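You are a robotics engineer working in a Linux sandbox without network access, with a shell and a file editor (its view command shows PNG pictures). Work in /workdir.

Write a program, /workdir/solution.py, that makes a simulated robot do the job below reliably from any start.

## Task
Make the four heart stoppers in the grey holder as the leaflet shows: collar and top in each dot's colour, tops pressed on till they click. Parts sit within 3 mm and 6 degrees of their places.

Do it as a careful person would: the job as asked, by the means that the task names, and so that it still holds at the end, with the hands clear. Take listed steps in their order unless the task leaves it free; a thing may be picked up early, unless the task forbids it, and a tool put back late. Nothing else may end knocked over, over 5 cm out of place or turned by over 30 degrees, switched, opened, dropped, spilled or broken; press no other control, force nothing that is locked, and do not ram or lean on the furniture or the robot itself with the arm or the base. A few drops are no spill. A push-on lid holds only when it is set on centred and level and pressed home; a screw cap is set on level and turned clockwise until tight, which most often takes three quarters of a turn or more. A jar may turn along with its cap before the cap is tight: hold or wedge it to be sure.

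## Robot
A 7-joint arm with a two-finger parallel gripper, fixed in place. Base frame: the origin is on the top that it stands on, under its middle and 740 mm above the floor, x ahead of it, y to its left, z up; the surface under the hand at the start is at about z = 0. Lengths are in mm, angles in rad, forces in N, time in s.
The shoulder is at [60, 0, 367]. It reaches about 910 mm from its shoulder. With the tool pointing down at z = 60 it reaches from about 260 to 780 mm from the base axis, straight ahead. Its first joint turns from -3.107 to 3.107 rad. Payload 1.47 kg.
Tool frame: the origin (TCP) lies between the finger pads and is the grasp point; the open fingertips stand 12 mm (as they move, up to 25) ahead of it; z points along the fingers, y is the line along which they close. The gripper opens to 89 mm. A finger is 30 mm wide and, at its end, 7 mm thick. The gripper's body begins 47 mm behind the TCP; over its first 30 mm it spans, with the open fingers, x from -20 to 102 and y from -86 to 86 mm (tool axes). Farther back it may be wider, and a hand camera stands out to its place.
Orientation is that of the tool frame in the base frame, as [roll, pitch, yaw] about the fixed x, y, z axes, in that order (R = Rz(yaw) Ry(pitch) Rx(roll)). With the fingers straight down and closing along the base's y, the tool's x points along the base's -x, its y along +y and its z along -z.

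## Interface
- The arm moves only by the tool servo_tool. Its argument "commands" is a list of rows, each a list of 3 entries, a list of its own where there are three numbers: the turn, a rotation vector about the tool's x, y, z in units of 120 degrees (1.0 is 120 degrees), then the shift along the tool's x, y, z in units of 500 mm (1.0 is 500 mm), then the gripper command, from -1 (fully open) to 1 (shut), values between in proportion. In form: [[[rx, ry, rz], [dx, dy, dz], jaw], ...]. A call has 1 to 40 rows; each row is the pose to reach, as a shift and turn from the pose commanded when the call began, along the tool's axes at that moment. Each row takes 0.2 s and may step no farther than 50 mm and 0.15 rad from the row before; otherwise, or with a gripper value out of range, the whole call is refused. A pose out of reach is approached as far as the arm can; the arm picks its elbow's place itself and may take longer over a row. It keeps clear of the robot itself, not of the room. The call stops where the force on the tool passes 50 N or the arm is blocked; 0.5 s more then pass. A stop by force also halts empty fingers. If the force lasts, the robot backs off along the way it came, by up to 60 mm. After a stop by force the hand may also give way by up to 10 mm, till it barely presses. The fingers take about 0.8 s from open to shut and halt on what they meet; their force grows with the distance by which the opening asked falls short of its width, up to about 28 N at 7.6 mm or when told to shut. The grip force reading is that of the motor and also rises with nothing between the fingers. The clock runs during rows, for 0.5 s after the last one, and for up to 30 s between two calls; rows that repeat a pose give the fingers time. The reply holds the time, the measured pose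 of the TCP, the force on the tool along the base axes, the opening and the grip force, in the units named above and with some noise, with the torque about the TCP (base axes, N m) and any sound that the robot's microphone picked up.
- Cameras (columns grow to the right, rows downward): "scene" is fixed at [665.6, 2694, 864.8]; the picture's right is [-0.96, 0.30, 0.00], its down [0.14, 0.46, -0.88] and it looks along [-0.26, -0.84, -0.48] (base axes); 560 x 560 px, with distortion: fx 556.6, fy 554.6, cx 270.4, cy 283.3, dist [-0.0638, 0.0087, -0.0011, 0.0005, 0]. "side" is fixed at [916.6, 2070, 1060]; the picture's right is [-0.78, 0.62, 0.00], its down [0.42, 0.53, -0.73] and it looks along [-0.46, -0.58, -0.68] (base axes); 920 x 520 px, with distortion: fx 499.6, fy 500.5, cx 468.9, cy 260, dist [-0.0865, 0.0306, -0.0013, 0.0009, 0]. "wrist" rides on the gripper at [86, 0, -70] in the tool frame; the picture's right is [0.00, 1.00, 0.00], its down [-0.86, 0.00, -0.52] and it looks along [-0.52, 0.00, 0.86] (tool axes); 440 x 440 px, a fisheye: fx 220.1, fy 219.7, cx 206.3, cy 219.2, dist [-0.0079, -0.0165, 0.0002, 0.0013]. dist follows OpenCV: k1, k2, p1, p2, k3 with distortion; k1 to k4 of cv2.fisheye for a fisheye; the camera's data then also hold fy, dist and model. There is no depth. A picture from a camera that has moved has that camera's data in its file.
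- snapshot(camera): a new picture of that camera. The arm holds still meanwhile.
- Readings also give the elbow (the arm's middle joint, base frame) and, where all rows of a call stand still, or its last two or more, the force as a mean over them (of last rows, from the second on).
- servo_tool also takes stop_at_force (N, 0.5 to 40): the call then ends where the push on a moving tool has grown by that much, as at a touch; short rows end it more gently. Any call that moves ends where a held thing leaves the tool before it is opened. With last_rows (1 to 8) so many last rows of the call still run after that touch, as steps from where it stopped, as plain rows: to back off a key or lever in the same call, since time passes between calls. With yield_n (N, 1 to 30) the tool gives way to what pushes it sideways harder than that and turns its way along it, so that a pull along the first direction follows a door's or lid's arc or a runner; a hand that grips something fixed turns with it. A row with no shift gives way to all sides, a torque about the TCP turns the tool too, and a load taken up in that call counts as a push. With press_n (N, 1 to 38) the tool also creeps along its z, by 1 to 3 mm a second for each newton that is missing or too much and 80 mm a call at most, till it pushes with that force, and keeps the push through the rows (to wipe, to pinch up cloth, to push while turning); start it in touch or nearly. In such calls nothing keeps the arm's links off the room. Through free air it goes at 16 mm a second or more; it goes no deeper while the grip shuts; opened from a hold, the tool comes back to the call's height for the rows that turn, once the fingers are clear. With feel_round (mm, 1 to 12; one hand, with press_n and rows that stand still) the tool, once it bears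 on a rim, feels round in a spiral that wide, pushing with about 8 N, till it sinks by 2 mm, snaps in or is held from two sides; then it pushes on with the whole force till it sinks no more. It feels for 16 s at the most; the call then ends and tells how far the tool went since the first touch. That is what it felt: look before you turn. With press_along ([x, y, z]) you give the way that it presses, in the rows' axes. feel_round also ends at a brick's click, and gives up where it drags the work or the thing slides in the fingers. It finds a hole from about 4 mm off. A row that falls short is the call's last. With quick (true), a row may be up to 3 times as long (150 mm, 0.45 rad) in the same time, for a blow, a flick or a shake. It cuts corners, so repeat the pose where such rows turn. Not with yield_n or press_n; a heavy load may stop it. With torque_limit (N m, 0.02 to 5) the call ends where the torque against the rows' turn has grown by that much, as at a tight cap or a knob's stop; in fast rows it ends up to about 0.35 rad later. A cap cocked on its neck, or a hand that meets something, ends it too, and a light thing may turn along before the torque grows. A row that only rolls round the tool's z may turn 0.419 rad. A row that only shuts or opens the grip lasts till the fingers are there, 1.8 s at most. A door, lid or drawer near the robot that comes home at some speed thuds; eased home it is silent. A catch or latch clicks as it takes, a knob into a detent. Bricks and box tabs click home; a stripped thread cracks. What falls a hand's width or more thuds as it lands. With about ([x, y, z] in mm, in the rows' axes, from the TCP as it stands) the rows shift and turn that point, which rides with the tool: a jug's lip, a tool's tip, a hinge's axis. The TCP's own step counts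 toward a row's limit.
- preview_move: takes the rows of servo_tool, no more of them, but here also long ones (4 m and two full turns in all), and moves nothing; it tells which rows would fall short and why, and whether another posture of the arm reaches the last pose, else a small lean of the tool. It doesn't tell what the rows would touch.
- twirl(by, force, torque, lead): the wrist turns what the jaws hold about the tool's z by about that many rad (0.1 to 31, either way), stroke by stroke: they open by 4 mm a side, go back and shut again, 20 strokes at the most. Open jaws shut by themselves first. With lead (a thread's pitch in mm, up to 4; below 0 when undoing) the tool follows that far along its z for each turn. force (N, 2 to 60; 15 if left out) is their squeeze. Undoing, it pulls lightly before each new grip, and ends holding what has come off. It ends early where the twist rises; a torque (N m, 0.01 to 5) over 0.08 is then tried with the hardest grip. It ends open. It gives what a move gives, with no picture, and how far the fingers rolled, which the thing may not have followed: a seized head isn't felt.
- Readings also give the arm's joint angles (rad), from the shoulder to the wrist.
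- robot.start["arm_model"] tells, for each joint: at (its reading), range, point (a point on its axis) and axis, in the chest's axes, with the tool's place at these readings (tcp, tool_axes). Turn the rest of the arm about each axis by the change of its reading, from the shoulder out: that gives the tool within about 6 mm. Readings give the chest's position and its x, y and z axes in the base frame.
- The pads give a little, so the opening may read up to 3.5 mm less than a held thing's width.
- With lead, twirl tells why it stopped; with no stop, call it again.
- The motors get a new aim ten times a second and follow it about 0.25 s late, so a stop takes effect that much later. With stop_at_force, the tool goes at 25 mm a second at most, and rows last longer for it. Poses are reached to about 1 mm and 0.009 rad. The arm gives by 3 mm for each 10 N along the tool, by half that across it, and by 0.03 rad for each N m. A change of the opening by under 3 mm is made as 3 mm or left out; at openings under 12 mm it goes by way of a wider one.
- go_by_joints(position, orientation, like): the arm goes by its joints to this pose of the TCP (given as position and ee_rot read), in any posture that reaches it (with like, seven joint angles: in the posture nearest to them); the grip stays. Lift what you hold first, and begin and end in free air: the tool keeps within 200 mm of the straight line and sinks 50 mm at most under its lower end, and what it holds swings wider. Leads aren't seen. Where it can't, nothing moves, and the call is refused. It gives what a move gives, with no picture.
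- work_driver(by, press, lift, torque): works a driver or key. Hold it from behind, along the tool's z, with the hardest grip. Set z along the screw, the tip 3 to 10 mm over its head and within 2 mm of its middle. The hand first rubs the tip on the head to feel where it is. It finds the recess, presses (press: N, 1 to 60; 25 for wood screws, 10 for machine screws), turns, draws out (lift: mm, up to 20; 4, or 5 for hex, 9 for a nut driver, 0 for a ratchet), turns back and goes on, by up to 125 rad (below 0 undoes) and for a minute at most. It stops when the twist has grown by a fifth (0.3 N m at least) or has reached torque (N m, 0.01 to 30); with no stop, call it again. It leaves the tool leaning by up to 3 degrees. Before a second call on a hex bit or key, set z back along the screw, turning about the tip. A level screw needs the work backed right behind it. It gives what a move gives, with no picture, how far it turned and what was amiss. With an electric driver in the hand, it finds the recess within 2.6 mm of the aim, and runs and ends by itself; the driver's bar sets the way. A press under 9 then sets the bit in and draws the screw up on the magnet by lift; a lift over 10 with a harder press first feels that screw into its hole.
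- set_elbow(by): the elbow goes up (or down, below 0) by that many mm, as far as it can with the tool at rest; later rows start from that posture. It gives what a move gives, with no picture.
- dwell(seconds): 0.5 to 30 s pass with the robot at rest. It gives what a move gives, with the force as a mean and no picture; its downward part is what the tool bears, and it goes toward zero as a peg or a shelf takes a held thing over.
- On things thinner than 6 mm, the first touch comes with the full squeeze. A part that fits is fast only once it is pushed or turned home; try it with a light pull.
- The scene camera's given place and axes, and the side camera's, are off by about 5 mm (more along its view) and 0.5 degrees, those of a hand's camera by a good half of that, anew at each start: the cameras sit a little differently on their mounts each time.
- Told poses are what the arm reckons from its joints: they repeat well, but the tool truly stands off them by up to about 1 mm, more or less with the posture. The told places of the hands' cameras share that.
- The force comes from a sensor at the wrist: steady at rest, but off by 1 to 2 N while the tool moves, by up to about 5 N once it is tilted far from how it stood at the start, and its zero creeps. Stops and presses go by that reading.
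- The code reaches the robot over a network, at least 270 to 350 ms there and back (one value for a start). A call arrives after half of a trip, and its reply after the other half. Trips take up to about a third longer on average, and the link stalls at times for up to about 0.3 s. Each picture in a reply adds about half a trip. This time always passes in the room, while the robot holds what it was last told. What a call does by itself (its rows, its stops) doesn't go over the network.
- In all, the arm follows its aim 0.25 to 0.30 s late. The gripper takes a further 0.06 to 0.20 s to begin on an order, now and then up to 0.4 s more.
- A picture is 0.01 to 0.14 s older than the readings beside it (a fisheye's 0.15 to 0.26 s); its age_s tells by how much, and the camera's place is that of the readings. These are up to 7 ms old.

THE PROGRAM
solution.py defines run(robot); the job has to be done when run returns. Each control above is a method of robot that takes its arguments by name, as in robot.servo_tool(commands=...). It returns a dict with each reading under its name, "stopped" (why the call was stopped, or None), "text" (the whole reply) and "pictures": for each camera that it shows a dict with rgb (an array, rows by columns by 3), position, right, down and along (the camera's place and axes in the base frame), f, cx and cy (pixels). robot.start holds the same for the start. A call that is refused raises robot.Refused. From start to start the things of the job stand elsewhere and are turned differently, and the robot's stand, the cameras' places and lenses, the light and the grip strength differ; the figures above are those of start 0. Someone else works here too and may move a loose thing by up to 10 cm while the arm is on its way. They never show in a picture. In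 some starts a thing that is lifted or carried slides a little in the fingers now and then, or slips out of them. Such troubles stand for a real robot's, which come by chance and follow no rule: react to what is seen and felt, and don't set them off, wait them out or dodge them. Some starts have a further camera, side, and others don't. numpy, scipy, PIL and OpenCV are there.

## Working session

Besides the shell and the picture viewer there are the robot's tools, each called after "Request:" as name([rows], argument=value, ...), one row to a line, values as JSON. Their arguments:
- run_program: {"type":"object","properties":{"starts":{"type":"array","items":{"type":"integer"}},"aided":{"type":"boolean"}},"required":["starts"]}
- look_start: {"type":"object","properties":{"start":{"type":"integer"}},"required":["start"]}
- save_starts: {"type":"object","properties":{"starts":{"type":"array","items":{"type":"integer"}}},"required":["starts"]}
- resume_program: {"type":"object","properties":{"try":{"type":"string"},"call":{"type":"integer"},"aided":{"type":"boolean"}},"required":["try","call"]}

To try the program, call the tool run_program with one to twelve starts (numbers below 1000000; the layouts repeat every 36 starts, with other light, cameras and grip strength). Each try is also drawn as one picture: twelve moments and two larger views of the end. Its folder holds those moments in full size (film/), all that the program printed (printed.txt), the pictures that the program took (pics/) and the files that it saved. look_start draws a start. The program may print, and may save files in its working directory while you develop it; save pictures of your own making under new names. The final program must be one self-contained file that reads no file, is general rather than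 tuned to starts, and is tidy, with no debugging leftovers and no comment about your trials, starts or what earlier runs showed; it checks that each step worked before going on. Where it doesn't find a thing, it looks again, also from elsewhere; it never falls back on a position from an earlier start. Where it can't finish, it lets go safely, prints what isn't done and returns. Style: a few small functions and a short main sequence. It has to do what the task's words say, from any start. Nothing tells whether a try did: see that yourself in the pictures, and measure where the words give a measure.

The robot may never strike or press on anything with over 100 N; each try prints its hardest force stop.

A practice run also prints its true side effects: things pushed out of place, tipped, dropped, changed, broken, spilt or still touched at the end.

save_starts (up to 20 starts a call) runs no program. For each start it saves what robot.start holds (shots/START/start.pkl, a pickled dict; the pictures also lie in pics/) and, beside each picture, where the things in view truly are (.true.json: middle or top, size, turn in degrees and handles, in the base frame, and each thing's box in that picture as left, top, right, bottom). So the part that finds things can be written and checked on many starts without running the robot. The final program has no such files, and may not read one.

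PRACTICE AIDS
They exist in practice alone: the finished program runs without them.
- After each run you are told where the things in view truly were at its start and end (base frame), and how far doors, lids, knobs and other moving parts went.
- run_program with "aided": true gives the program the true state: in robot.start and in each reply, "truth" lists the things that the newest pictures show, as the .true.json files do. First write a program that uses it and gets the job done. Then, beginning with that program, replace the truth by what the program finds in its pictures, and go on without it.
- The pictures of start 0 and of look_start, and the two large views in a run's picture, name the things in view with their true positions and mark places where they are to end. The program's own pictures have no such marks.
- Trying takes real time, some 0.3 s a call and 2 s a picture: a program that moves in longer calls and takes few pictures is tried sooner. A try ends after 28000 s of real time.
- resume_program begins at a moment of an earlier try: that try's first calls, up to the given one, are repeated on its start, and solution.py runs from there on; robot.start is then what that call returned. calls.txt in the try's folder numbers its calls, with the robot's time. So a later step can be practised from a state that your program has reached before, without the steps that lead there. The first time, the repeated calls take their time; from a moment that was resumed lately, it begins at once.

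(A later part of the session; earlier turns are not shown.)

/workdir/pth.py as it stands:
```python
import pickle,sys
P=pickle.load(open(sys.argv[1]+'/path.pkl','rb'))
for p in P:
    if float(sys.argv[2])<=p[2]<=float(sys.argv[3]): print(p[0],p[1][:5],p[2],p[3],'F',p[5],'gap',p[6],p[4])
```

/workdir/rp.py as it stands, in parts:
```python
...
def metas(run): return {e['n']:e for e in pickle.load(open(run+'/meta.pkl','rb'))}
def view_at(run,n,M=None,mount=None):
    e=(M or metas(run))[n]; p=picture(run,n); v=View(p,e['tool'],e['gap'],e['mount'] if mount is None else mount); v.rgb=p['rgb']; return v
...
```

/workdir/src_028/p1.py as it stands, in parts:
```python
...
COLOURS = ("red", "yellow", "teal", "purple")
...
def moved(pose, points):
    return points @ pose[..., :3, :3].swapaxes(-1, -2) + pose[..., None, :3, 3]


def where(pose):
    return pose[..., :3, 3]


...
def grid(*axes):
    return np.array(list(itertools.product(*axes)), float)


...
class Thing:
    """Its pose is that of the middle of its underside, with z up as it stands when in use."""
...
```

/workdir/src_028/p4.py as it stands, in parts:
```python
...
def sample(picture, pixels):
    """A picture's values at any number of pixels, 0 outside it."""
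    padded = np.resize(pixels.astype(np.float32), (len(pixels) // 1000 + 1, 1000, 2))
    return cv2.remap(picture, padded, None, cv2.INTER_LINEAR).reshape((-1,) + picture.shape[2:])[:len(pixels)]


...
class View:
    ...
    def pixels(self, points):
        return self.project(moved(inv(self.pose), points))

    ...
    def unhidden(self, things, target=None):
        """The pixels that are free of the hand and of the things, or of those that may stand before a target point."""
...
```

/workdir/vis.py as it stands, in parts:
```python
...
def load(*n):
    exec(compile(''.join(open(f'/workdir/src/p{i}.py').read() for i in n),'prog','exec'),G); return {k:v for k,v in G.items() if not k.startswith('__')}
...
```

```bash
cd /workdir; grep -n -i "top\|SURVEY\|SETBACK" runs/029_start136/log.txt | cut -c1-230 | head -110
```

```text
1:[4s p0] SURVEY stopper
5:[55s p14]   sits stopper 0 False stopper [101.2 408.4  42.7] lean 0 sure 0.21/788 ERR [  14.2 -104.6    6.7] tilt 0 dyaw 40 by [-2.2  0.8  0.7]
6:[55s p14]   sits stopper 1 False stopper [168.5 405.   46.3] lean 0 sure 0.26/797 ERR [  81.5 -108.    10.3] tilt 0 dyaw 40 by [ 3.1 -0.9  4.3]
7:[55s p14]   sits stopper 2 False stopper [230.5 406.4  36.4] lean 0 sure 0.33/743 ERR [-111.5   84.4    0.4] tilt 0 dyaw -42 by [ 3.1  2.2 -5.6]
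8:[55s p14]   sits stopper 3 False stopper [291.3 402.   43.9] lean 0 sure 0.24/797 ERR [-50.7  80.    7.9] tilt 0 dyaw -42 by [ 2.  -0.6  1.9]
15:[67s p17]   find top red ['[280.2 -16.1  16.7] l87 0.84']
16:[134s p21]   find top yellow ['[430.8   3.1  10.4] l92 0.76']
17:[196s p25]   find top teal []
18:[196s p25]   find top purple ['[447.9 273.2  17.1] l106 0.78']
19:[196s p25]   find stopper None ['[341.9 321.6  36. ] l0 1.00', '[181.5 592.1  36. ] l0 0.87', '[417.  401.2  36. ] l0 0.81', '[ 86.7 513.1  36. ] l0 0.70']
20:[196s p25] survey done: spots 127 clutter [[328, 896], [224, 896], [240, -800], [308, -624], [748, -740], [520, -800], [712, -568], [552, -692]] mount [ 2.5  3.9 -4.1] ('red', 'yellow', 'teal', 'purple')
21:[196s p25] PICK stopper [341.9 321.6  41. ] cost 2.1 width 26/44 tilt 0 [ 0.8  0.2  0.1  2.4 -0.   0.6  1.6]
22:[232s p26]   refit stopper [341.3 320.2  36. ] lean 0 sure 0.42/202 ERR [-0.7 -1.8  0. ] tilt 0 dyaw -40 by [-0.6 -1.4  0. ]
23:[236s p27]   refit stopper [341.7 321.3  36. ] lean 0 sure 0.58/270 ERR [-0.3 -0.7  0. ] tilt 0 dyaw -40 by [0.4 1.1 0. ]
24:[246s p27]     servo_tool call 70 [341.5, 320.9, 145.9] F [-0.5, -1.1, -0.6] gap 0.0 stopped in row 10: the held thing left the tool; the commanded pose is []
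25:[246s p27] SETBACK the stopper left the fingers
26:[249s p27] SURVEY stopper
31:[286s p36]   sits stopper 0 False stopper [101.5 406.9  44. ] lean 0 sure 0.19/797 ERR [  14.5 -106.1    8. ] tilt 0 dyaw 40 by [-1.9 -0.8  2. ]
32:[286s p36]   sits stopper 1 False stopper [167.3 403.5  42.7] lean 0 sure 0.27/782 ERR [  80.3 -109.5    6.7] tilt 0 dyaw 40 by [ 1.8 -2.6  0.7]
33:[286s p36]   sits stopper 2 False stopper [225.1 404.   46.1] lean 0 sure 0.27/792 ERR [-33.9 164.   33.1] tilt 77 dyaw -87 by [-2.3 -0.4  4.1]
34:[286s p36]   sits stopper 3 False stopper [291.6 404.2  44.2] lean 0 sure 0.26/751 ERR [-125.4    3.2    8.2] tilt 0 dyaw 1 by [2.2 1.5 2.2]
41:[296s p40]   find top red ['[279.9 -16.2  16.6] l89 0.90']
42:[352s p44]   find top yellow ['[430.9   3.3  10. ] l92 0.74']
43:[412s p48]   find top teal []
44:[412s p48]   find top purple ['[448.2 273.5  17.7] l104 0.83']
45:[412s p48]   find stopper None ['[181.  592.5  36. ] l0 1.01', '[259.1 239.4  13.1] l77 0.95', '[417.  401.7  36. ] l0 0.84', '[ 86.8 512.8  36. ] l0 0.74']
46:[412s p48] survey done: spots 119 clutter [[328, 896], [224, 896], [-120, 856], [-124, 620], [-124, 284]] mount [ 2.5  3.9 -4.1] ('red', 'yellow', 'teal', 'purple')
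47:[412s p48] PICK stopper [181.  592.5  41. ] cost 1.7 width 26/44 tilt 0 [ 1.4  0.7 -0.   1.6  0.   0.9  0.1]
48:[449s p49]   refit stopper [181.3 592.1  36. ] lean 0 sure 0.58/209 ERR [ 0.3 -0.9  0. ] tilt 0 dyaw 6 by [ 0.3 -0.4  0. ]
49:[452s p50]   refit stopper [181.5 592.2  36. ] lean 0 sure 0.77/273 ERR [ 0.5 -0.8  0. ] tilt 0 dyaw 6 by [0.2 0.  0. ]
52:[466s p51]   load stopper [289.1 402.7 140.1] lean 0 sure 1.01/771 ERR [ 0.1 -0.3  1.1] tilt 0 dyaw 6 by [ 0.  -0.  -0.8]
54:[469s p52]   load stopper [289.4 402.6 111.4] lean 0 sure 1.01/771 ERR [-0.6 -0.4  0.4] tilt 0 dyaw 5 by [-0.   0.   0.4]
57:[486s p53]   refit stopper [290.  403.4  42. ] lean 0 sure 0.75/208 ERR [ 0.   0.4 -0. ] tilt 0 dyaw 6 by [0.7 0.6 0. ]
58:[486s p53] PICK stopper [255.8 235.8  14.2] cost 17.2 width 26/44 tilt 17 [ 1.1  0.  -0.1  2.7  2.8 -0.2  0.6]
59:[497s p54]   refit stopper [258.1 238.7  13.1] lean 77 sure 0.66/239 ERR [-0.9 -1.3  0.1] tilt 77 dyaw 51 by [-1.1 -0.7 -0. ]
60:[500s p55]   refit stopper [258.8 239.   13.1] lean 77 sure 0.63/293 ERR [-0.2 -1.   0.1] tilt 77 dyaw 50 by [0.7 0.4 0. ]
61:[500s p55]   refit purple top [441.5 269.1  17.7] lean 104 sure 0.15/12 ERR [-6.5 -4.9 -0.3] tilt 104 dyaw 13 by [-6.6 -4.4  0. ]
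65:[523s p56]   refit stopper [ 80.4 510.1  36. ] lean 0 sure 0.04/9 ERR [-6.6 -2.9  0. ] tilt 0 dyaw 42 by [-6.4 -2.7  0. ]
66:[531s p56]     servo_tool call 157 [69.1, 608.6, 54.7] F [-0.2, -1.0, -0.9] gap 25.6 stopped in row 12: t []
67:[536s p57]   refit stopper [ 54.2 608.4  36. ] lean 0 sure 0.77/170 ERR [ 0.2 -0.6  0. ] tilt 0 dyaw 81 by [ 2.2 -0.2  0. ]
68:[536s p57] PICK stopper [417.  401.7  41. ] cost 1.8 width 26/44 tilt 0 [ 0.9  0.5 -0.   2.   0.   0.7 -1.8]
69:[543s p58]   refit stopper [416.5 402.   36. ] lean 0 sure 0.37/210 ERR [-0.5  1.   0. ] tilt 0 dyaw 3 by [-0.6  0.3  0. ]
70:[546s p59]   refit stopper [417.6 401.2  36. ] lean 0 sure 0.55/275 ERR [0.6 0.2 0. ] tilt 0 dyaw 3 by [ 1.1 -0.8  0. ]
73:[559s p60]   load stopper [227.4 404.3 138.6] lean 0 sure 0.84/776 ERR [ 0.4 -0.7 -0.4] tilt 0 dyaw 2 by [-0.  -0.   0.5]
75:[562s p61]   load stopper [227.3 404.6 112.2] lean 0 sure 0.84/776 ERR [ 0.3 -0.4 -0.8] tilt 0 dyaw 3 by [ 0.   0.  -0.4]
78:[579s p62]   refit stopper [227.6 404.7  42. ] lean 0 sure 0.52/206 ERR [ 0.6 -0.3 -0. ] tilt 0 dyaw -12 by [-0.   0.4  0. ]
79:[579s p62] PICK stopper [ 86.8 512.8  41. ] cost 1.8 width 26/44 tilt 0 [ 1.5  0.4  0.1  2.1 -0.   0.7 -1.3]
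80:[586s p63]   refit stopper [ 87.2 512.6  36. ] lean 0 sure 0.66/206 ERR [ 0.2 -0.4  0. ] tilt 0 dyaw 42 by [ 0.4 -0.3  0. ]
81:[590s p64]   refit stopper [ 87. 513.  36.] lean 0 sure 0.76/267 ERR [-0.  0.  0.] tilt 0 dyaw 42 by [-0.2  0.5  0. ]
84:[602s p65]   load stopper [166.1 405.5 138.2] lean 0 sure 0.74/836 ERR [ 1.1 -0.5 -0.8] tilt 1 dyaw 41 by [-0.   0.   0.8]
86:[605s p66]   load stopper [165.1 406.1 112.1] lean 0 sure 0.74/836 ERR [ 0.1 -0.9 -0.9] tilt 1 dyaw 41 by [-0.  -0.  -0.1]
89:[622s p67]   refit stopper [164.4 406.6  42. ] lean 0 sure 0.46/198 ERR [-0.6 -0.4 -0. ] tilt 0 dyaw 71 by [-0.8  0.4  0. ]
90:[622s p67] PICK stopper [ 54.2 608.4  41. ] cost 1.7 width 26/44 tilt 0 [ 1.6  0.7  0.   1.6 -0.   0.9 -0.2]
91:[629s p68]   refit stopper [ 54.3 607.6  36. ] lean 0 sure 0.49/209 ERR [ 0.3 -1.4  0. ] tilt 0 dyaw 81 by [ 0.1 -0.8  0. ]
92:[632s p69]   refit stopper [ 54.4 608.4  36. ] lean 0 sure 0.62/276 ERR [ 0.4 -0.6  0. ] tilt 0 dyaw 81 by [0.1 0.8 0. ]
95:[645s p70]   load stopper [103.1 407.1 139.4] lean 0 sure 0.95/756 ERR [-0.9 -0.9 -0.6] tilt 0 dyaw 82 by [-0.  0. -0.]
97:[648s p71]   load stopper [103.4 408.  112.8] lean 0 sure 0.95/756 ERR [-0.6 -0.   0.8] tilt 0 dyaw 82 by [-0.   0.  -0.6]
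100:[665s p72]   refit stopper [103.6 407.4  42. ] lean 0 sure 0.74/208 ERR [-0.4 -0.6 -0. ] tilt 0 dyaw 37 by [-0.  -0.4  0. ]
101:[671s p74]   find top purple ['[447.3 273.6  17.5] l107 0.94']
102:[671s p74]   study purple top [447.5 273.5  17.7] lean 106 sure 0.83/707 ERR [-0.5 -0.5 -0.3] tilt 104 dyaw 1
103:[671s p74] PICK purple top [447.5 273.5  17.7] cost 12.4 width 48/66 tilt 14 [ 0.7  0.5 -0.2  2.   0.4  0.8  2.8]
104:[684s p75]   refit purple top [448.5 272.8  17.7] lean 106 sure 0.77/324 ERR [ 0.5 -1.2 -0.3] tilt 104 dyaw 1 by [ 1.  -0.7  0. ]
105:[684s p75]   refit purple top [447.8 273.3  17.7] lean 106 sure 0.91/878 ERR [-0.2 -0.7 -0.3] tilt 104 dyaw 1 by [-0.7  0.4  0. ]
106:[688s p76]   refit purple top [448.1 273.1  17.7] lean 106 sure 0.84/405 ERR [ 0.1 -0.9 -0.3] tilt 104 dyaw 1 by [ 0.3 -0.2  0. ]
107:[688s p76]   refit purple top [448.  273.2  17.7] lean 106 sure 0.93/1192 ERR [-0.  -0.8 -0.3] tilt 104 dyaw 1 by [-0.2  0.1  0. ]
110:[714s p77]     servo_tool call 231 [89.1, 608.6, 27.9] F [-0.7, -1.0, -0.6] gap 47.7 stopped in row 19: t []
111:[719s p78]   refit purple top [ 84.3 608.8  10. ] lean 93 sure 0.85/330 ERR [ 0.3 -0.2  0. ] tilt 93 dyaw 1 by [0.4 0.1 0. ]
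112:[719s p78]   refit purple top [ 84.3 608.8  10. ] lean 93 sure 0.85/330 ERR [ 0.3 -0.2  0. ] tilt 93 dyaw 1 by [ 0. -0.  0.]
114:[740s p82]   find top red ['[280.1 -15.5  17.4] l89 0.87']
115:[740s p82]   study red top [280.2 -15.5  17.5] lean 87 sure 0.90/477 ERR [ 0.2  0.5 -0.5] tilt 89 dyaw 2
116:[740s p82] PICK red top [280.2 -15.5  17.5] cost 5.3 width 48/66 tilt 36 [-0.5  0.1 -0.1  2.6  0.4  1.  -0.5]
117:[750s p83]   refit red top [280.7 -15.8  17.5] lean 87 sure 0.70/252 ERR [ 0.7  0.2 -0.5] tilt 89 dyaw 2 by [ 0.5 -0.3  0. ]
118:[750s p83]   refit red top [280.3 -15.5  17.5] lean 87 sure 0.87/936 ERR [ 0.3  0.5 -0.5] tilt 89 dyaw 1 by [-0.5  0.3  0. ]
119:[754s p84]   refit red top [280.6 -16.5  17.5] lean 87 sure 0.73/311 ERR [ 0.6 -0.5 -0.5] tilt 89 dyaw 2 by [ 0.3 -1.   0. ]
120:[754s p84]   refit red top [280.3 -16.   17.5] lean 87 sure 0.84/1016 ERR [ 0.3  0.  -0.5] tilt 89 dyaw 2 by [-0.3  0.6  0. ]
123:[780s p85]     servo_tool call 257 [7.8, 524.1, 47.1] F [-0.8, -1.4, -1.4] gap 47.7 stopped in row 16: t []
124:[786s p86]   refit red top [ -8.6 508.5  24.5] lean 0 sure 0.68/214 ERR [ 1.4 -0.5 -0.5] tilt 0 dyaw -1 by [ 3.9 -3.7  0. ]
125:[786s p86]   refit red top [ -8.5 508.5  24.5] lean 0 sure 0.68/214 ERR [ 1.5 -0.5 -0.5] tilt 0 dyaw -1 by [ 0.1 -0.1  0. ]
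126:[806s p90]   find top yellow ['[430.5   3.9   9.7] l93 0.76']
127:[806s p90]   study yellow top [430.6   3.5   9.8] lean 93 sure 0.74/997 ERR [ 117.6 -103.5  -16.2] tilt 93 dyaw -69
128:[806s p90] PICK yellow top [430.6   3.5   9.8] cost 4.3 width 48/66 tilt 23 [-0.   0.4 -0.   2.1  0.1  1.   0.1]
129:[820s p91]   refit yellow top [430.2   3.3   9.8] lean 93 sure 0.65/266 ERR [ 117.2 -103.7  -16.2] tilt 93 dyaw -71 by [-0.4 -0.2  0. ]
130:[820s p91]   refit yellow top [430.4   3.3   9.8] lean 93 sure 0.77/979 ERR [ 117.4 -103.7  -16.2] tilt 93 dyaw -69 by [0.2 0.  0. ]
131:[824s p92]   refit yellow top [430.6   3.2   9.8] lean 93 sure 0.62/329 ERR [ 117.6 -103.8  -16.2] tilt 93 dyaw -70 by [ 0.2 -0.2  0. ]
132:[824s p92]   refit yellow top [430.3   3.1   9.8] lean 93 sure 0.76/1064 ERR [ 117.3 -103.9  -16.2] tilt 93 dyaw -69 by [-0.3 -0.1  0. ]
135:[841s p93]    TRUTH moved teal heart top [431.0, 3.0, 10.0] -> [404.0, 193.0, 119.0] 3
136:[850s p93]     servo_tool call 285 [404.3, 211.3, 38.0] F [-1.0, -1.7, -0.7] gap 47.7 stopped in row 19: t []
137:[855s p94]    TRUTH moved teal heart top [404.0, 193.0, 119.0] -> [403.0, 193.0, 25.0] 0
138:[855s p94]   refit yellow top [402.9 194.   24.5] lean 0 sure 0.46/231 ERR [89.9 87.  -1.5] tilt 93 dyaw 33 by [-1.4  2.   0. ]
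139:[855s p94]   refit yellow top [402.8 194.   24.5] lean 0 sure 0.46/231 ERR [89.8 87.  -1.5] tilt 93 dyaw 33 by [-0.1  0.   0. ]
140:[866s p96]   find top purple ['[ 84.3 608.1  10.6] l93 0.91']
141:[866s p96]   study purple top [ 84.3 608.1  10.7] lean 93 sure 0.83/707 ERR [ 0.3 -0.9  0.7] tilt 93 dyaw 1
142:[866s p96] PICK purple top [ 84.3 608.1  10.7] cost 3.8 width 48/66 tilt 53 [ 1.1  1.1  0.1  1.1  0.8  1.5 -2.3]
143:[878s p97]   refit purple top [ 84.6 608.2  10.7] lean 93 sure 0.92/246 ERR [ 0.6 -0.8  0.7] tilt 93 dyaw -1 by [0.3 0.  0. ]
144:[878s p97]   refit purple top [ 84.5 608.   10.7] lean 93 sure 0.95/784 ERR [ 0.5 -1.   0.7] tilt 93 dyaw 0 by [-0.1 -0.1  0. ]
146:[882s p98]   refit purple top [ 85.1 608.2  10.7] lean 93 sure 0.99/296 ERR [ 1.1 -0.8  0.7] tilt 93 dyaw 0 by [0.6 0.2 0. ]
147:[882s p98]   refit purple top [ 84.7 608.2  10.7] lean 93 sure 0.99/1081 ERR [ 0.7 -0.8  0.7] tilt 93 dyaw 0 by [-0.4 -0.1  0. ]
151:[910s p99]     servo_tool call 308 [259.9, 521.6, 41.3] F [-1.0, -2.0, -0.6] gap 47.7 stopped in row 18: t []
152:[914s p100]   refit purple top [276.3 511.6  24.5] lean 0 sure 0.82/330 ERR [ 0.3 -0.4 -0.5] tilt 0 dyaw -0 by [ 0.1 -0.7  0. ]
153:[914s p100]   refit purple top [276.3 511.6  24.5] lean 0 sure 0.82/330 ERR [ 0.3 -0.4 -0.5] tilt 0 dyaw -0 by [0. 0. 0.]
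163:[950s p104]     servo_tool call 325 [104.7, 409.0, 82.9] F [-0.9, -1.6, -1.1] gap 30.1 stopped in row 29: t []
175:[989s p109]     servo_tool call 342 [166.0, 406.8, 80.4] F [-0.8, -1.7, -1.3] gap 30.1 stopped in row 30: t []
187:[1034s p114]     servo_tool call 360 [227.5, 407.0, 84.2] F [-1.2, -2.1, -0.7] gap 29.1 stopped in row 31: t []
199:[1073s p119]     servo_tool call 377 [291.6, 404.7, 84.3] F [-1.2, -2.0, -1.3] gap 29.6 stopped in row 31: t []
202:[1082s p122]   find top red ['[ -9.  508.9  24.5] l0 1.02']
203:[1082s p122]   study red top [ -8.9 509.   24.5] lean 0 sure 0.90/477 ERR [ 1.1 -0.  -0.5] tilt 0 dyaw -1
204:[1082s p122] PICK red top [ -8.9 509.   24.5] cost 1.0 width 18/36 tilt 0 [ 1.6  0.4  0.2  2.1 -0.1  0.7 -0.3]
205:[1090s p123]   refit red top [ -8.7 507.8  24.5] lean 0 sure 1.08/156 ERR [ 1.3 -1.2 -0.5] tilt 0 dyaw -1 by [ 0.2 -1.2  0. ]
206:[1090s p123]   refit red top [ -9.  508.6  24.5] lean 0 sure 1.08/746 ERR [ 1.  -0.4 -0.5] tilt 0 dyaw -1 by [-0.3  0.8  0. ]
207:[1094s p124]   refit red top [ -9.3 508.5  24.5] lean 0 sure 1.09/197 ERR [ 0.7 -0.5 -0.5] tilt 0 dyaw -1 by [-0.3 -0.1  0. ]
```

```bash
cd /workdir; cat mont.py rp.py
```

```text
import sys,glob
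from PIL import Image,ImageDraw
def mont(files,out,cols=3,scale=1.0,crop=None,labels=None):
    ims=[Image.open(f).convert('RGB') for f in files]
    if crop: ims=[i.crop(crop) for i in ims]
    w,h=[int(v*scale) for v in ims[0].size]
    M=Image.new('RGB',(w*cols,h*((len(ims)+cols-1)//cols)))
    for k,(i,f) in enumerate(zip(ims,files)):
        i=i.resize((w,h),Image.BICUBIC); ImageDraw.Draw(i).text((3,3),(labels[k]+' ' if labels else '')+f.split('/')[-1][:24],fill=(0,255,255))
        M.paste(i,(w*(k%cols),h*(k//cols)))
    M.save(out)
if __name__=='__main__':
    d=sys.argv[1]; cols=int(sys.argv[2]); sc=float(sys.argv[3]); fs=sorted(glob.glob(d+'/pics/*_wrist.png'),key=lambda f:int(f.split('/')[-1].split('_')[0]))
    mont([fs[int(n)] for n in sys.argv[4:]],'/workdir/v/m.png',cols,sc,labels=['p'+n for n in sys.argv[4:]])
# replay helper: scene at picture n of a run
import pickle,glob,json,numpy as np
from PIL import Image
import vis
globals().update(vis.load(1,2,3,4,5,6,7,8))
class FakeRobot:
    def __init__(s,start): s.start=start
def pics(run): return sorted(glob.glob(run+'/pics/*_wrist.png'),key=lambda f:int(f.split('/')[-1].split('_')[0]))
def picture(run,n):
    f=pics(run)[n]; p=json.load(open(f[:-4]+'.json')); p=p.get('camera',p); p['rgb']=np.array(Image.open(f).convert('RGB')); return p
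def metas(run): return {e['n']:e for e in pickle.load(open(run+'/meta.pkl','rb'))}
def view_at(run,n,M=None,mount=None):
    e=(M or metas(run))[n]; p=picture(run,n); v=View(p,e['tool'],e['gap'],e['mount'] if mount is None else mount); v.rgb=p['rgb']; return v
def scene_at(run,n,M=None):
    e=(M or metas(run))[n]; s=int(run.rstrip('/').split('start')[-1])%36
    arm=Arm(FakeRobot(pickle.load(open(f'shots/{s}/start.pkl','rb')))); arm.pose=arm.aim=e['tool']; arm.gap=e['gap']; arm.joints=e['joints']; arm.mount[:]=e['mount']
    sc=Scene(arm); sc.things=[Thing(*t) for t in e['things']]; sc.holder=next((t for t in sc.things if t.kind=='holder'),None)
    if e['load'] is not None: arm.load=sc.things[e['load']]
    return sc
```

```bash
cd /workdir; export OMP_NUM_THREADS=1 OPENBLAS_NUM_THREADS=1; python mont.py runs/029_start136 3 1.2 18 19 20 88 90 92; cp v/m.png v/m1.png; python mont.py runs/029_start136 3 1.2 10 11 22 23 24 25
```

```text
(no output)
```

View /workdir/v/m1.png

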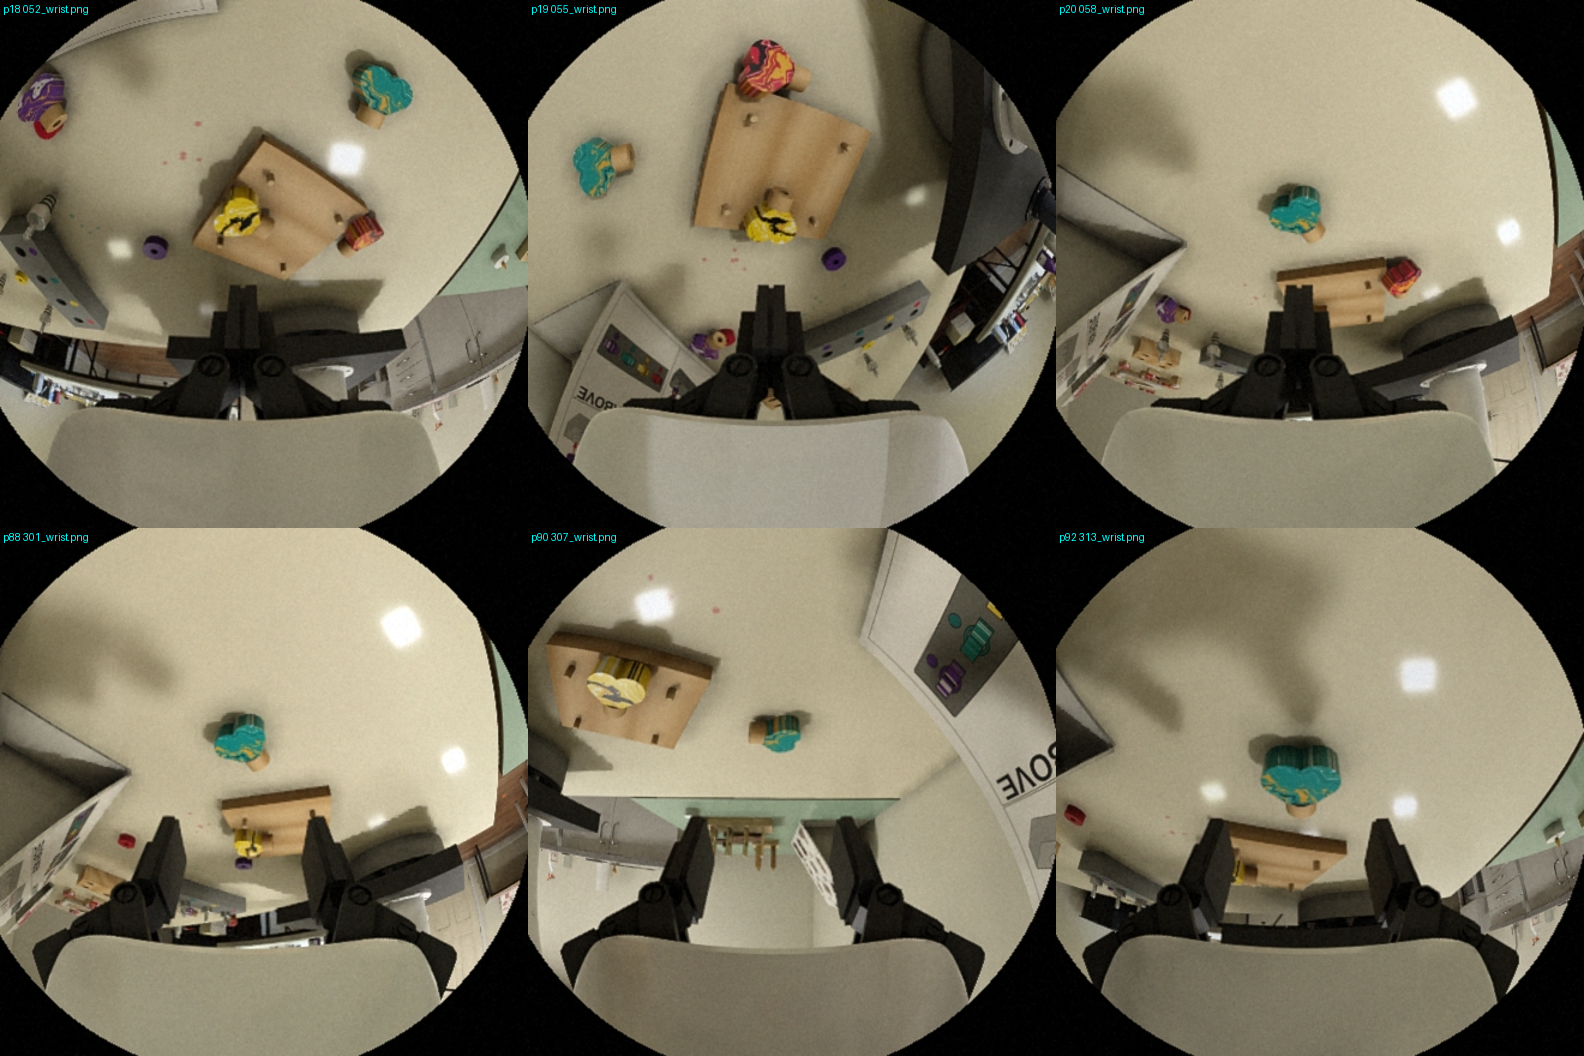

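```bash
cd /workdir; export OMP_NUM_THREADS=1 OPENBLAS_NUM_THREADS=1; cat > t60.py <<'EOF'
import sys
from rp import *
BODY = grid(range(-16, 17, 4), (-6, 0, 6), range(24, 45, 4))
out=[]
for run in sys.argv[1:]:
    try: M=metas(run)
    except Exception: continue
    ns=sorted(M)
    for n in ns[::2]:
        e=M[n]
        tops=[Thing(*t) for t in e['things'] if t[0]=='top']
        if e['load'] is not None and e['things'][-1][0]=='top': tops=tops[:-1]
        good=[]
        for t in tops:
            c=[o for o in e['truth'] if 'heart top' in o['name'] and norm(np.array(o['centre'])-t.middle)<6]
            if c and norm(t.middle-where(e['tool']))<330: good.append((t,c[0]['name'].split()[0]))
        if not good: continue
        v=view_at(run,n,M)
        things=[Thing(*t) for t in e['things']]
        for t,true in good:
            px=v.pixels(moved(t.pose,BODY)); mask=v.unhidden([o for o in things if norm(o.middle-t.middle)>1 and o.kind!='holder' and o.slot is None],t.middle)
            vis_=sample(mask,px).mean()
            if vis_<0.8: continue
            a=[sample(v.maps[c]*mask,px).mean() for c in COLOURS]
            out.append((run,n,true,a,norm(t.middle-where(v.pose))))
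pickle.dump(out,open(f'v/t60_{sys.argv[1].split("/")[-1]}.pkl','wb'))
EOF
rm -f v/t60_*.pkl; R=(runs/02[4-9]_*); n=${#R[@]}; echo $n; (timeout 550 python t60.py ${R[@]:0:$((n/2))} & timeout 550 python t60.py ${R[@]:$((n/2))} ; wait); cat > t61.py <<'EOF'
import glob,pickle,numpy as np
C=("red","yellow","teal","purple"); out=sum((pickle.load(open(f,'rb')) for f in glob.glob('v/t60_*.pkl')),[])
np.set_printoptions(precision=2,suppress=True)
for k,c in enumerate(C):
    rows=[o for o in out if o[2]==c]; A=np.array([o[3] for o in rows])
    m=A[:,k]-np.delete(A,k,1).max(1)
    print(c,len(rows),'mean',A.mean(0),'max',A.max(0),'own min',A[:,k].min().round(2),'margin pct',np.percentile(m,[0,1,5,50]))
    for i in np.argsort(m)[:4]: print('    ',rows[i][0],rows[i][1],np.array(rows[i][3]),int(rows[i][4]))
EOF
python t61.py
```

```text
31
red 894 mean [0.85 0.   0.   0.  ] max [1.   0.14 0.33 0.13] own min 0.01 margin pct [-0.09  0.08  0.54  0.9 ]
     runs/024_start8 31 [0.04 0.   0.   0.13] 323
     runs/029_start136 137 [0.31 0.01 0.33 0.  ] 348
     runs/025_start112 69 [0.04 0.   0.   0.04] 234
     runs/028_start128 133 [0.01 0.   0.   0.  ] 303
yellow 899 mean [0.   0.75 0.   0.  ] max [0.05 0.96 0.08 0.06] own min 0.0 margin pct [-0.05  0.09  0.41  0.78]
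     runs/025_start112 39 [0.   0.01 0.   0.06] 406
     runs/029_start135 25 [0. 0. 0. 0.] 396
     runs/029_start135 27 [0.   0.01 0.   0.  ] 397
     runs/026_start108 73 [0.   0.04 0.   0.  ] 235
teal 821 mean [0.   0.03 0.78 0.  ] max [0.12 0.31 0.97 0.  ] own min 0.0 margin pct [-0.18  0.02  0.32  0.82]
     runs/025_start110 59 [0.   0.31 0.13 0.  ] 346
     runs/028_start128 33 [0.01 0.17 0.06 0.  ] 417
     runs/028_start127 25 [0.   0.18 0.11 0.  ] 358
     runs/028_start133 93 [0.   0.08 0.02 0.  ] 300
purple 870 mean [0.01 0.   0.   0.67] max [0.14 0.   0.03 0.98] own min 0.05 margin pct [-0.06  0.23  0.4   0.68]
     runs/028_start127 61 [0.11 0.   0.   0.05] 416
     runs/026_start118 35 [0.09 0.   0.   0.07] 316
     runs/026_start122 51 [0.   0.   0.   0.05] 237
     runs/026_start119 65 [0.   0.   0.   0.05] 234
```

```bash
cd /workdir; for r in 138 140; do echo == $r; grep -n -B9 -A3 "could not be gripped" runs/029_start$r/log.txt | cut -c1-240; done; for r in 134 135 136 138 140 141; do echo == $r; grep "TRUTH moved\|REFUSED" runs/029_start$r/log.txt | cut -c1-200; done
```

```text
== 138
249-[1216s p137]   gap 47.6
250-[1221s p137] SET DOWN [-140.  576.    0.] lean 0 tool tilt 60
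251-[1221s p138]   refit red top [-113.2  474.5   24.5] lean 0 sure 0.01/4 ERR [-5.2 -6.5 -0.5] tilt 0 dyaw -3 by [-7.3 -6.6  0. ]
252-[1230s p138]     servo_tool call 455 [-119.9, 576.2, 38.3] F [0.4, -1.0, 0.4] gap 47.6 stopped in row 20: t []
253-[1236s p139]   refit yellow top [-137.5  577.2   24.5] lean 0 sure 0.61/226 ERR [ 2.5  0.2 -0.5] tilt 0 dyaw -0 by [2.9 0.9 0. ]
254-[1236s p139]   refit yellow top [-137.5  577.2   24.5] lean 0 sure 0.61/226 ERR [ 2.5  0.2 -0.5] tilt 0 dyaw -0 by [0. 0. 0.]
255-[1236s p139] PICK teal collar [130.9 494.2   6. ] cost 2.1 width 30/48 tilt 10 [ 1.5  0.5  0.   1.9 -0.1  0.9 -0.3]
256-[1246s p140]   refit teal collar [130.8 494.3   6. ] lean 0 sure 0.96/151 ERR [0.8 1.3 0. ] tilt 0 dyaw -58 by [-0.1  0.   0. ]
257-[1249s p141]   refit teal collar [131.1 493.9   6. ] lean 0 sure 1.02/186 ERR [1.1 0.9 0. ] tilt 0 dyaw -58 by [ 0.3 -0.3  0. ]
258:[1262s p141] SETBACK the teal collar could not be gripped
259-[1266s p141] SURVEY collar
260-[1280s p147]   find holder None ['[ 91.5 267.7  20. ] l0 0.45']
261-[1280s p147]   find leaflet None ['[379.4 313.8   0. ] l0 0.43']
== 140
160-[783s p89]   refit holder [ 461.3 -302.1   20. ] lean 0 sure 0.41/1150 ERR [-0.7 -0.1  0. ] tilt 0 dyaw 0 by [-0.  -0.1  0. ]
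161-[788s p90]   load teal collar [ 430.9 -309.6  118.1] lean 0 sure 1.05/454 ERR [-0.1  0.4 -0.9] tilt 0 dyaw -87 by [0.  0.  0.1]
162-[788s p90]   refit holder [ 461.5 -301.9   20. ] lean 0 sure 0.39/1233 ERR [-0.5  0.1  0. ] tilt 0 dyaw 0 by [0.2 0.2 0. ]
163-[797s p90]     servo_tool call 305 [431.4, -309.7, 80.1] F [0.1, -0.3, -0.1] gap 30.0 stopped in row 30: t []
164-[797s p90]   threaded -0.6 [ 0.5 -0.2]
165-[802s p91]   refit teal collar [ 431.8 -310.5   60. ] lean 0 sure 0.82/152 ERR [-0.2 -0.5 -0. ] tilt 0 dyaw 78 by [ 1.1 -1.2  0. ]
166-[802s p91] PICK purple collar [ 396.2 -204.4    6. ] cost 1.5 width 30/48 tilt 10 [-0.5  0.3  0.   2.3 -0.   0.7 -0. ]
167-[807s p92]   refit purple collar [ 396.2 -205.3    6. ] lean 0 sure 0.90/149 ERR [-0.8 -1.3  0. ] tilt 0 dyaw -88 by [-0.  -0.9  0. ]
168-[811s p93]   refit purple collar [ 395.9 -204.4    6. ] lean 0 sure 0.95/182 ERR [-1.1 -0.4  0. ] tilt 0 dyaw -88 by [-0.3  0.9  0. ]
169:[824s p93] SETBACK the purple collar could not be gripped
170-[827s p93] SURVEY collar
171-[845s p99]   find holder None ['[ 461.6 -302.2   20. ] l0 0.41']
172-[845s p99]   find leaflet None ['[ 459.5 -482.3    0. ] l0 0.45']
== 134
[392s p47] REFUSED go_by_joints it found no way there; nothing moved {'position': [595.9995333273599, -83.4691036597059, 134.50622199492705], 'orientation': [3.1383488362834053, -0.8735257642733385, 1
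== 135
[393s p46] REFUSED go_by_joints it found no way there; nothing moved {'position': [588.9471768460899, -136.34091716940793, 362.98073718540695], 'orientation': [2.2710584941107346, -0.2769827276273329,
[399s p46] REFUSED go_by_joints it found no way there; nothing moved {'position': [602.4888143085974, 133.0597758014223, 330.9143310759411], 'orientation': [2.610686772623608, -0.1807600962479925, 0.9
[625s p74] REFUSED go_by_joints it found no way there; nothing moved {'position': [265.3423525963425, 426.4084741642237, 149.45491286898846], 'orientation': [2.810743455508635, 0.4299980478137351, -2.
== 136
[254s p28]    TRUTH moved purple collar [251.0, 214.0, 6.0] -> [241.0, 201.0, 6.0] 0
[511s p55] REFUSED go_by_joints it found no way there; nothing moved {'position': [222.67320078648785, 601.2325455729064, 177.46586481262918], 'orientation': [-2.217931588061546, -0.035927703111543696
[841s p93]    TRUTH moved teal heart top [431.0, 3.0, 10.0] -> [404.0, 193.0, 119.0] 3
[855s p94]    TRUTH moved teal heart top [404.0, 193.0, 119.0] -> [403.0, 193.0, 25.0] 0
[1174s p134]    TRUTH moved teal heart top [403.0, 193.0, 25.0] -> [165.0, 407.0, 187.0] 0
[1178s p135]    TRUTH moved teal heart top [165.0, 407.0, 187.0] -> [165.0, 406.0, 137.0] 0
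[1196s p136]    TRUTH moved teal heart top [165.0, 406.0, 137.0] -> [166.0, 406.0, 91.0] 0
== 138
[1095s p125] REFUSED go_by_joints it found no way there; nothing moved {'position': [85.83743558939322, 385.8391396652501, 122.93041989268525], 'orientation': [3.1329633444049634, -1.16764141125241, -
[1466s p169] REFUSED go_by_joints it found no way there; nothing moved {'position': [61.66887235309332, 368.1167240276764, 155.1500862702447], 'orientation': [3.033637086141044, -0.10157497617169886, 
== 140
== 141
```

```bash
cd /workdir; export OMP_NUM_THREADS=1; python pth.py runs/029_start138 1245 1266 | cut -c1-200; echo; python pth.py runs/029_start140 806 828 | cut -c1-200; grep -n -A22 "could not be gripped" runs/029_start138/log.txt | grep -i "teal collar\|collar teal" | cut -c1-200;  grep -n -A30 "could not be gripped" runs/029_start140/log.txt | grep -i "purple collar\|collar purple" | cut -c1-200
```

```text
462 go_by 1245.6 [127.7, 508.9, 123.6] F [0.1, 0.0, -0.3] gap 48.5 [1.426, 0.548, 0.037, 1.888, -0.105, 0.873, -0.298]
464 servo 1249.2 [129.1, 501.1, 78.3] F [0.1, -0.3, 0.0] gap 48.5 [1.421, 0.628, 0.037, 1.916, -0.12, 0.766, -0.288]
466 servo 1254.6 [131.0, 495.4, 28.9] F [0.2, -0.1, -0.2] gap 48.5 [1.415, 0.735, 0.031, 1.913, -0.138, 0.663, -0.276]
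467 servo 1256.8 [130.9, 495.2, 28.0] F [0.2, -0.2, -0.4] gap 0.0 [1.415, 0.737, 0.031, 1.913, -0.14, 0.661, -0.276]
468 servo 1259.0 [130.9, 495.2, 28.0] F [0.2, -0.2, -0.3] gap 48.5 [1.415, 0.737, 0.031, 1.913, -0.14, 0.661, -0.276]
469 servo 1262.3 [127.6, 508.8, 123.6] F [0.3, 0.0, -0.5] gap 48.5 [1.4, 0.55, 0.066, 1.888, -0.124, 0.874, -0.286]
470 servo 1263.6 [126.9, 508.5, 139.8] F [0.1, -0.6, -0.2] gap 48.5 [1.396, 0.517, 0.072, 1.885, -0.12, 0.909, -0.29]
471 servo 1265.8 [126.9, 508.4, 140.3] F [0.7, -0.4, -0.3] gap 0.0 [1.396, 0.515, 0.072, 1.885, -0.12, 0.911, -0.29]

310 go_by 807.0 [409.5, -211.7, 123.3] F [0.1, -0.2, -0.5] gap 48.1 [-0.531, 0.286, -0.012, 2.314, -0.002, 0.714, -0.016]
312 servo 810.8 [403.1, -209.2, 78.7] F [0.2, -0.5, -0.3] gap 48.1 [-0.532, 0.394, -0.014, 2.335, 0.003, 0.586, -0.019]
314 servo 816.1 [396.9, -204.9, 28.0] F [0.2, -0.2, -0.6] gap 48.1 [-0.531, 0.532, -0.012, 2.334, 0.009, 0.449, -0.023]
315 servo 818.4 [396.9, -204.9, 28.1] F [0.3, -0.3, -0.4] gap 0.0 [-0.531, 0.532, -0.012, 2.334, 0.007, 0.449, -0.023]
316 servo 820.5 [396.9, -204.9, 28.1] F [0.2, -0.3, -0.6] gap 47.7 [-0.531, 0.532, -0.012, 2.334, 0.007, 0.449, -0.023]
317 servo 823.9 [408.9, -212.5, 123.8] F [0.1, -0.2, -0.6] gap 48.1 [-0.522, 0.284, -0.023, 2.314, 0.005, 0.716, -0.021]
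318 servo 825.2 [408.8, -211.6, 140.2] F [0.2, -0.2, -0.7] gap 47.7 [-0.52, 0.243, -0.024, 2.311, 0.003, 0.759, -0.019]
319 servo 827.3 [408.9, -211.7, 140.0] F [0.3, -0.1, -0.6] gap 0.0 [-0.52, 0.244, -0.024, 2.311, 0.003, 0.759, -0.019]
258:[1262s p141] SETBACK the teal collar could not be gripped
268-[1304s p151]   sits teal collar 2 False teal collar [121.  273.6  56.1] lean 0 sure 0.24/616 ERR [   8.  -294.4   50.1] tilt 0 dyaw -60 by [-1.6  0.4 -3.9]
273-[1315s p155]   find collar teal ['[113.5 568.6   6. ] l0 1.18']
280-[1315s p155] PICK teal collar [113.5 568.6   6. ] cost 2.0 width 30/48 tilt 10 [ 1.5  0.6  0.   1.8 -0.3  0.7 -1.4]
169:[824s p93] SETBACK the purple collar could not be gripped
181-[862s p103]   sits purple collar 3 False purple collar [ 368.6 -311.4   61.4] lean 0 sure 0.21/553 ERR [ -82.4 -107.4   55.4] tilt 0 dyaw -79 by [-0.2  0.3  1.4]
184-[884s p110]   find collar purple ['[ 450.5 -203.9    6. ] l0 1.11']
190-[973s p118] PICK purple collar [ 450.5 -203.9    6. ] cost 1.7 width 30/48 tilt 0 [-0.3  0.3 -0.1  2.4  0.1  0.5  1.8]
191-[989s p119]   refit purple collar [ 451.4 -203.5    6. ] lean 0 sure 0.96/150 ERR [0.4 0.5 0. ] tilt 0 dyaw -81 by [0.9 0.4 0. ]
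192-[993s p120]   refit purple collar [ 450.7 -203.6    6. ] lean 0 sure 0.95/186 ERR [-0.3  0.4  0. ] tilt 0 dyaw -81 by [-0.7 -0.1  0. ]
195-[1006s p121]   load purple collar [ 368.6 -311.8  154.7] lean 0 sure 1.11/462 ERR [-0.4  0.2 -0.3] tilt 0 dyaw -82 by [ 0.  -0.   0.4]
197-[1009s p122]   load purple collar [ 368.5 -311.6  118. ] lean 0 sure 1.11/462 ERR [-0.5  0.4 -1. ] tilt 0 dyaw -82 by [-0.  0. -0.]
```

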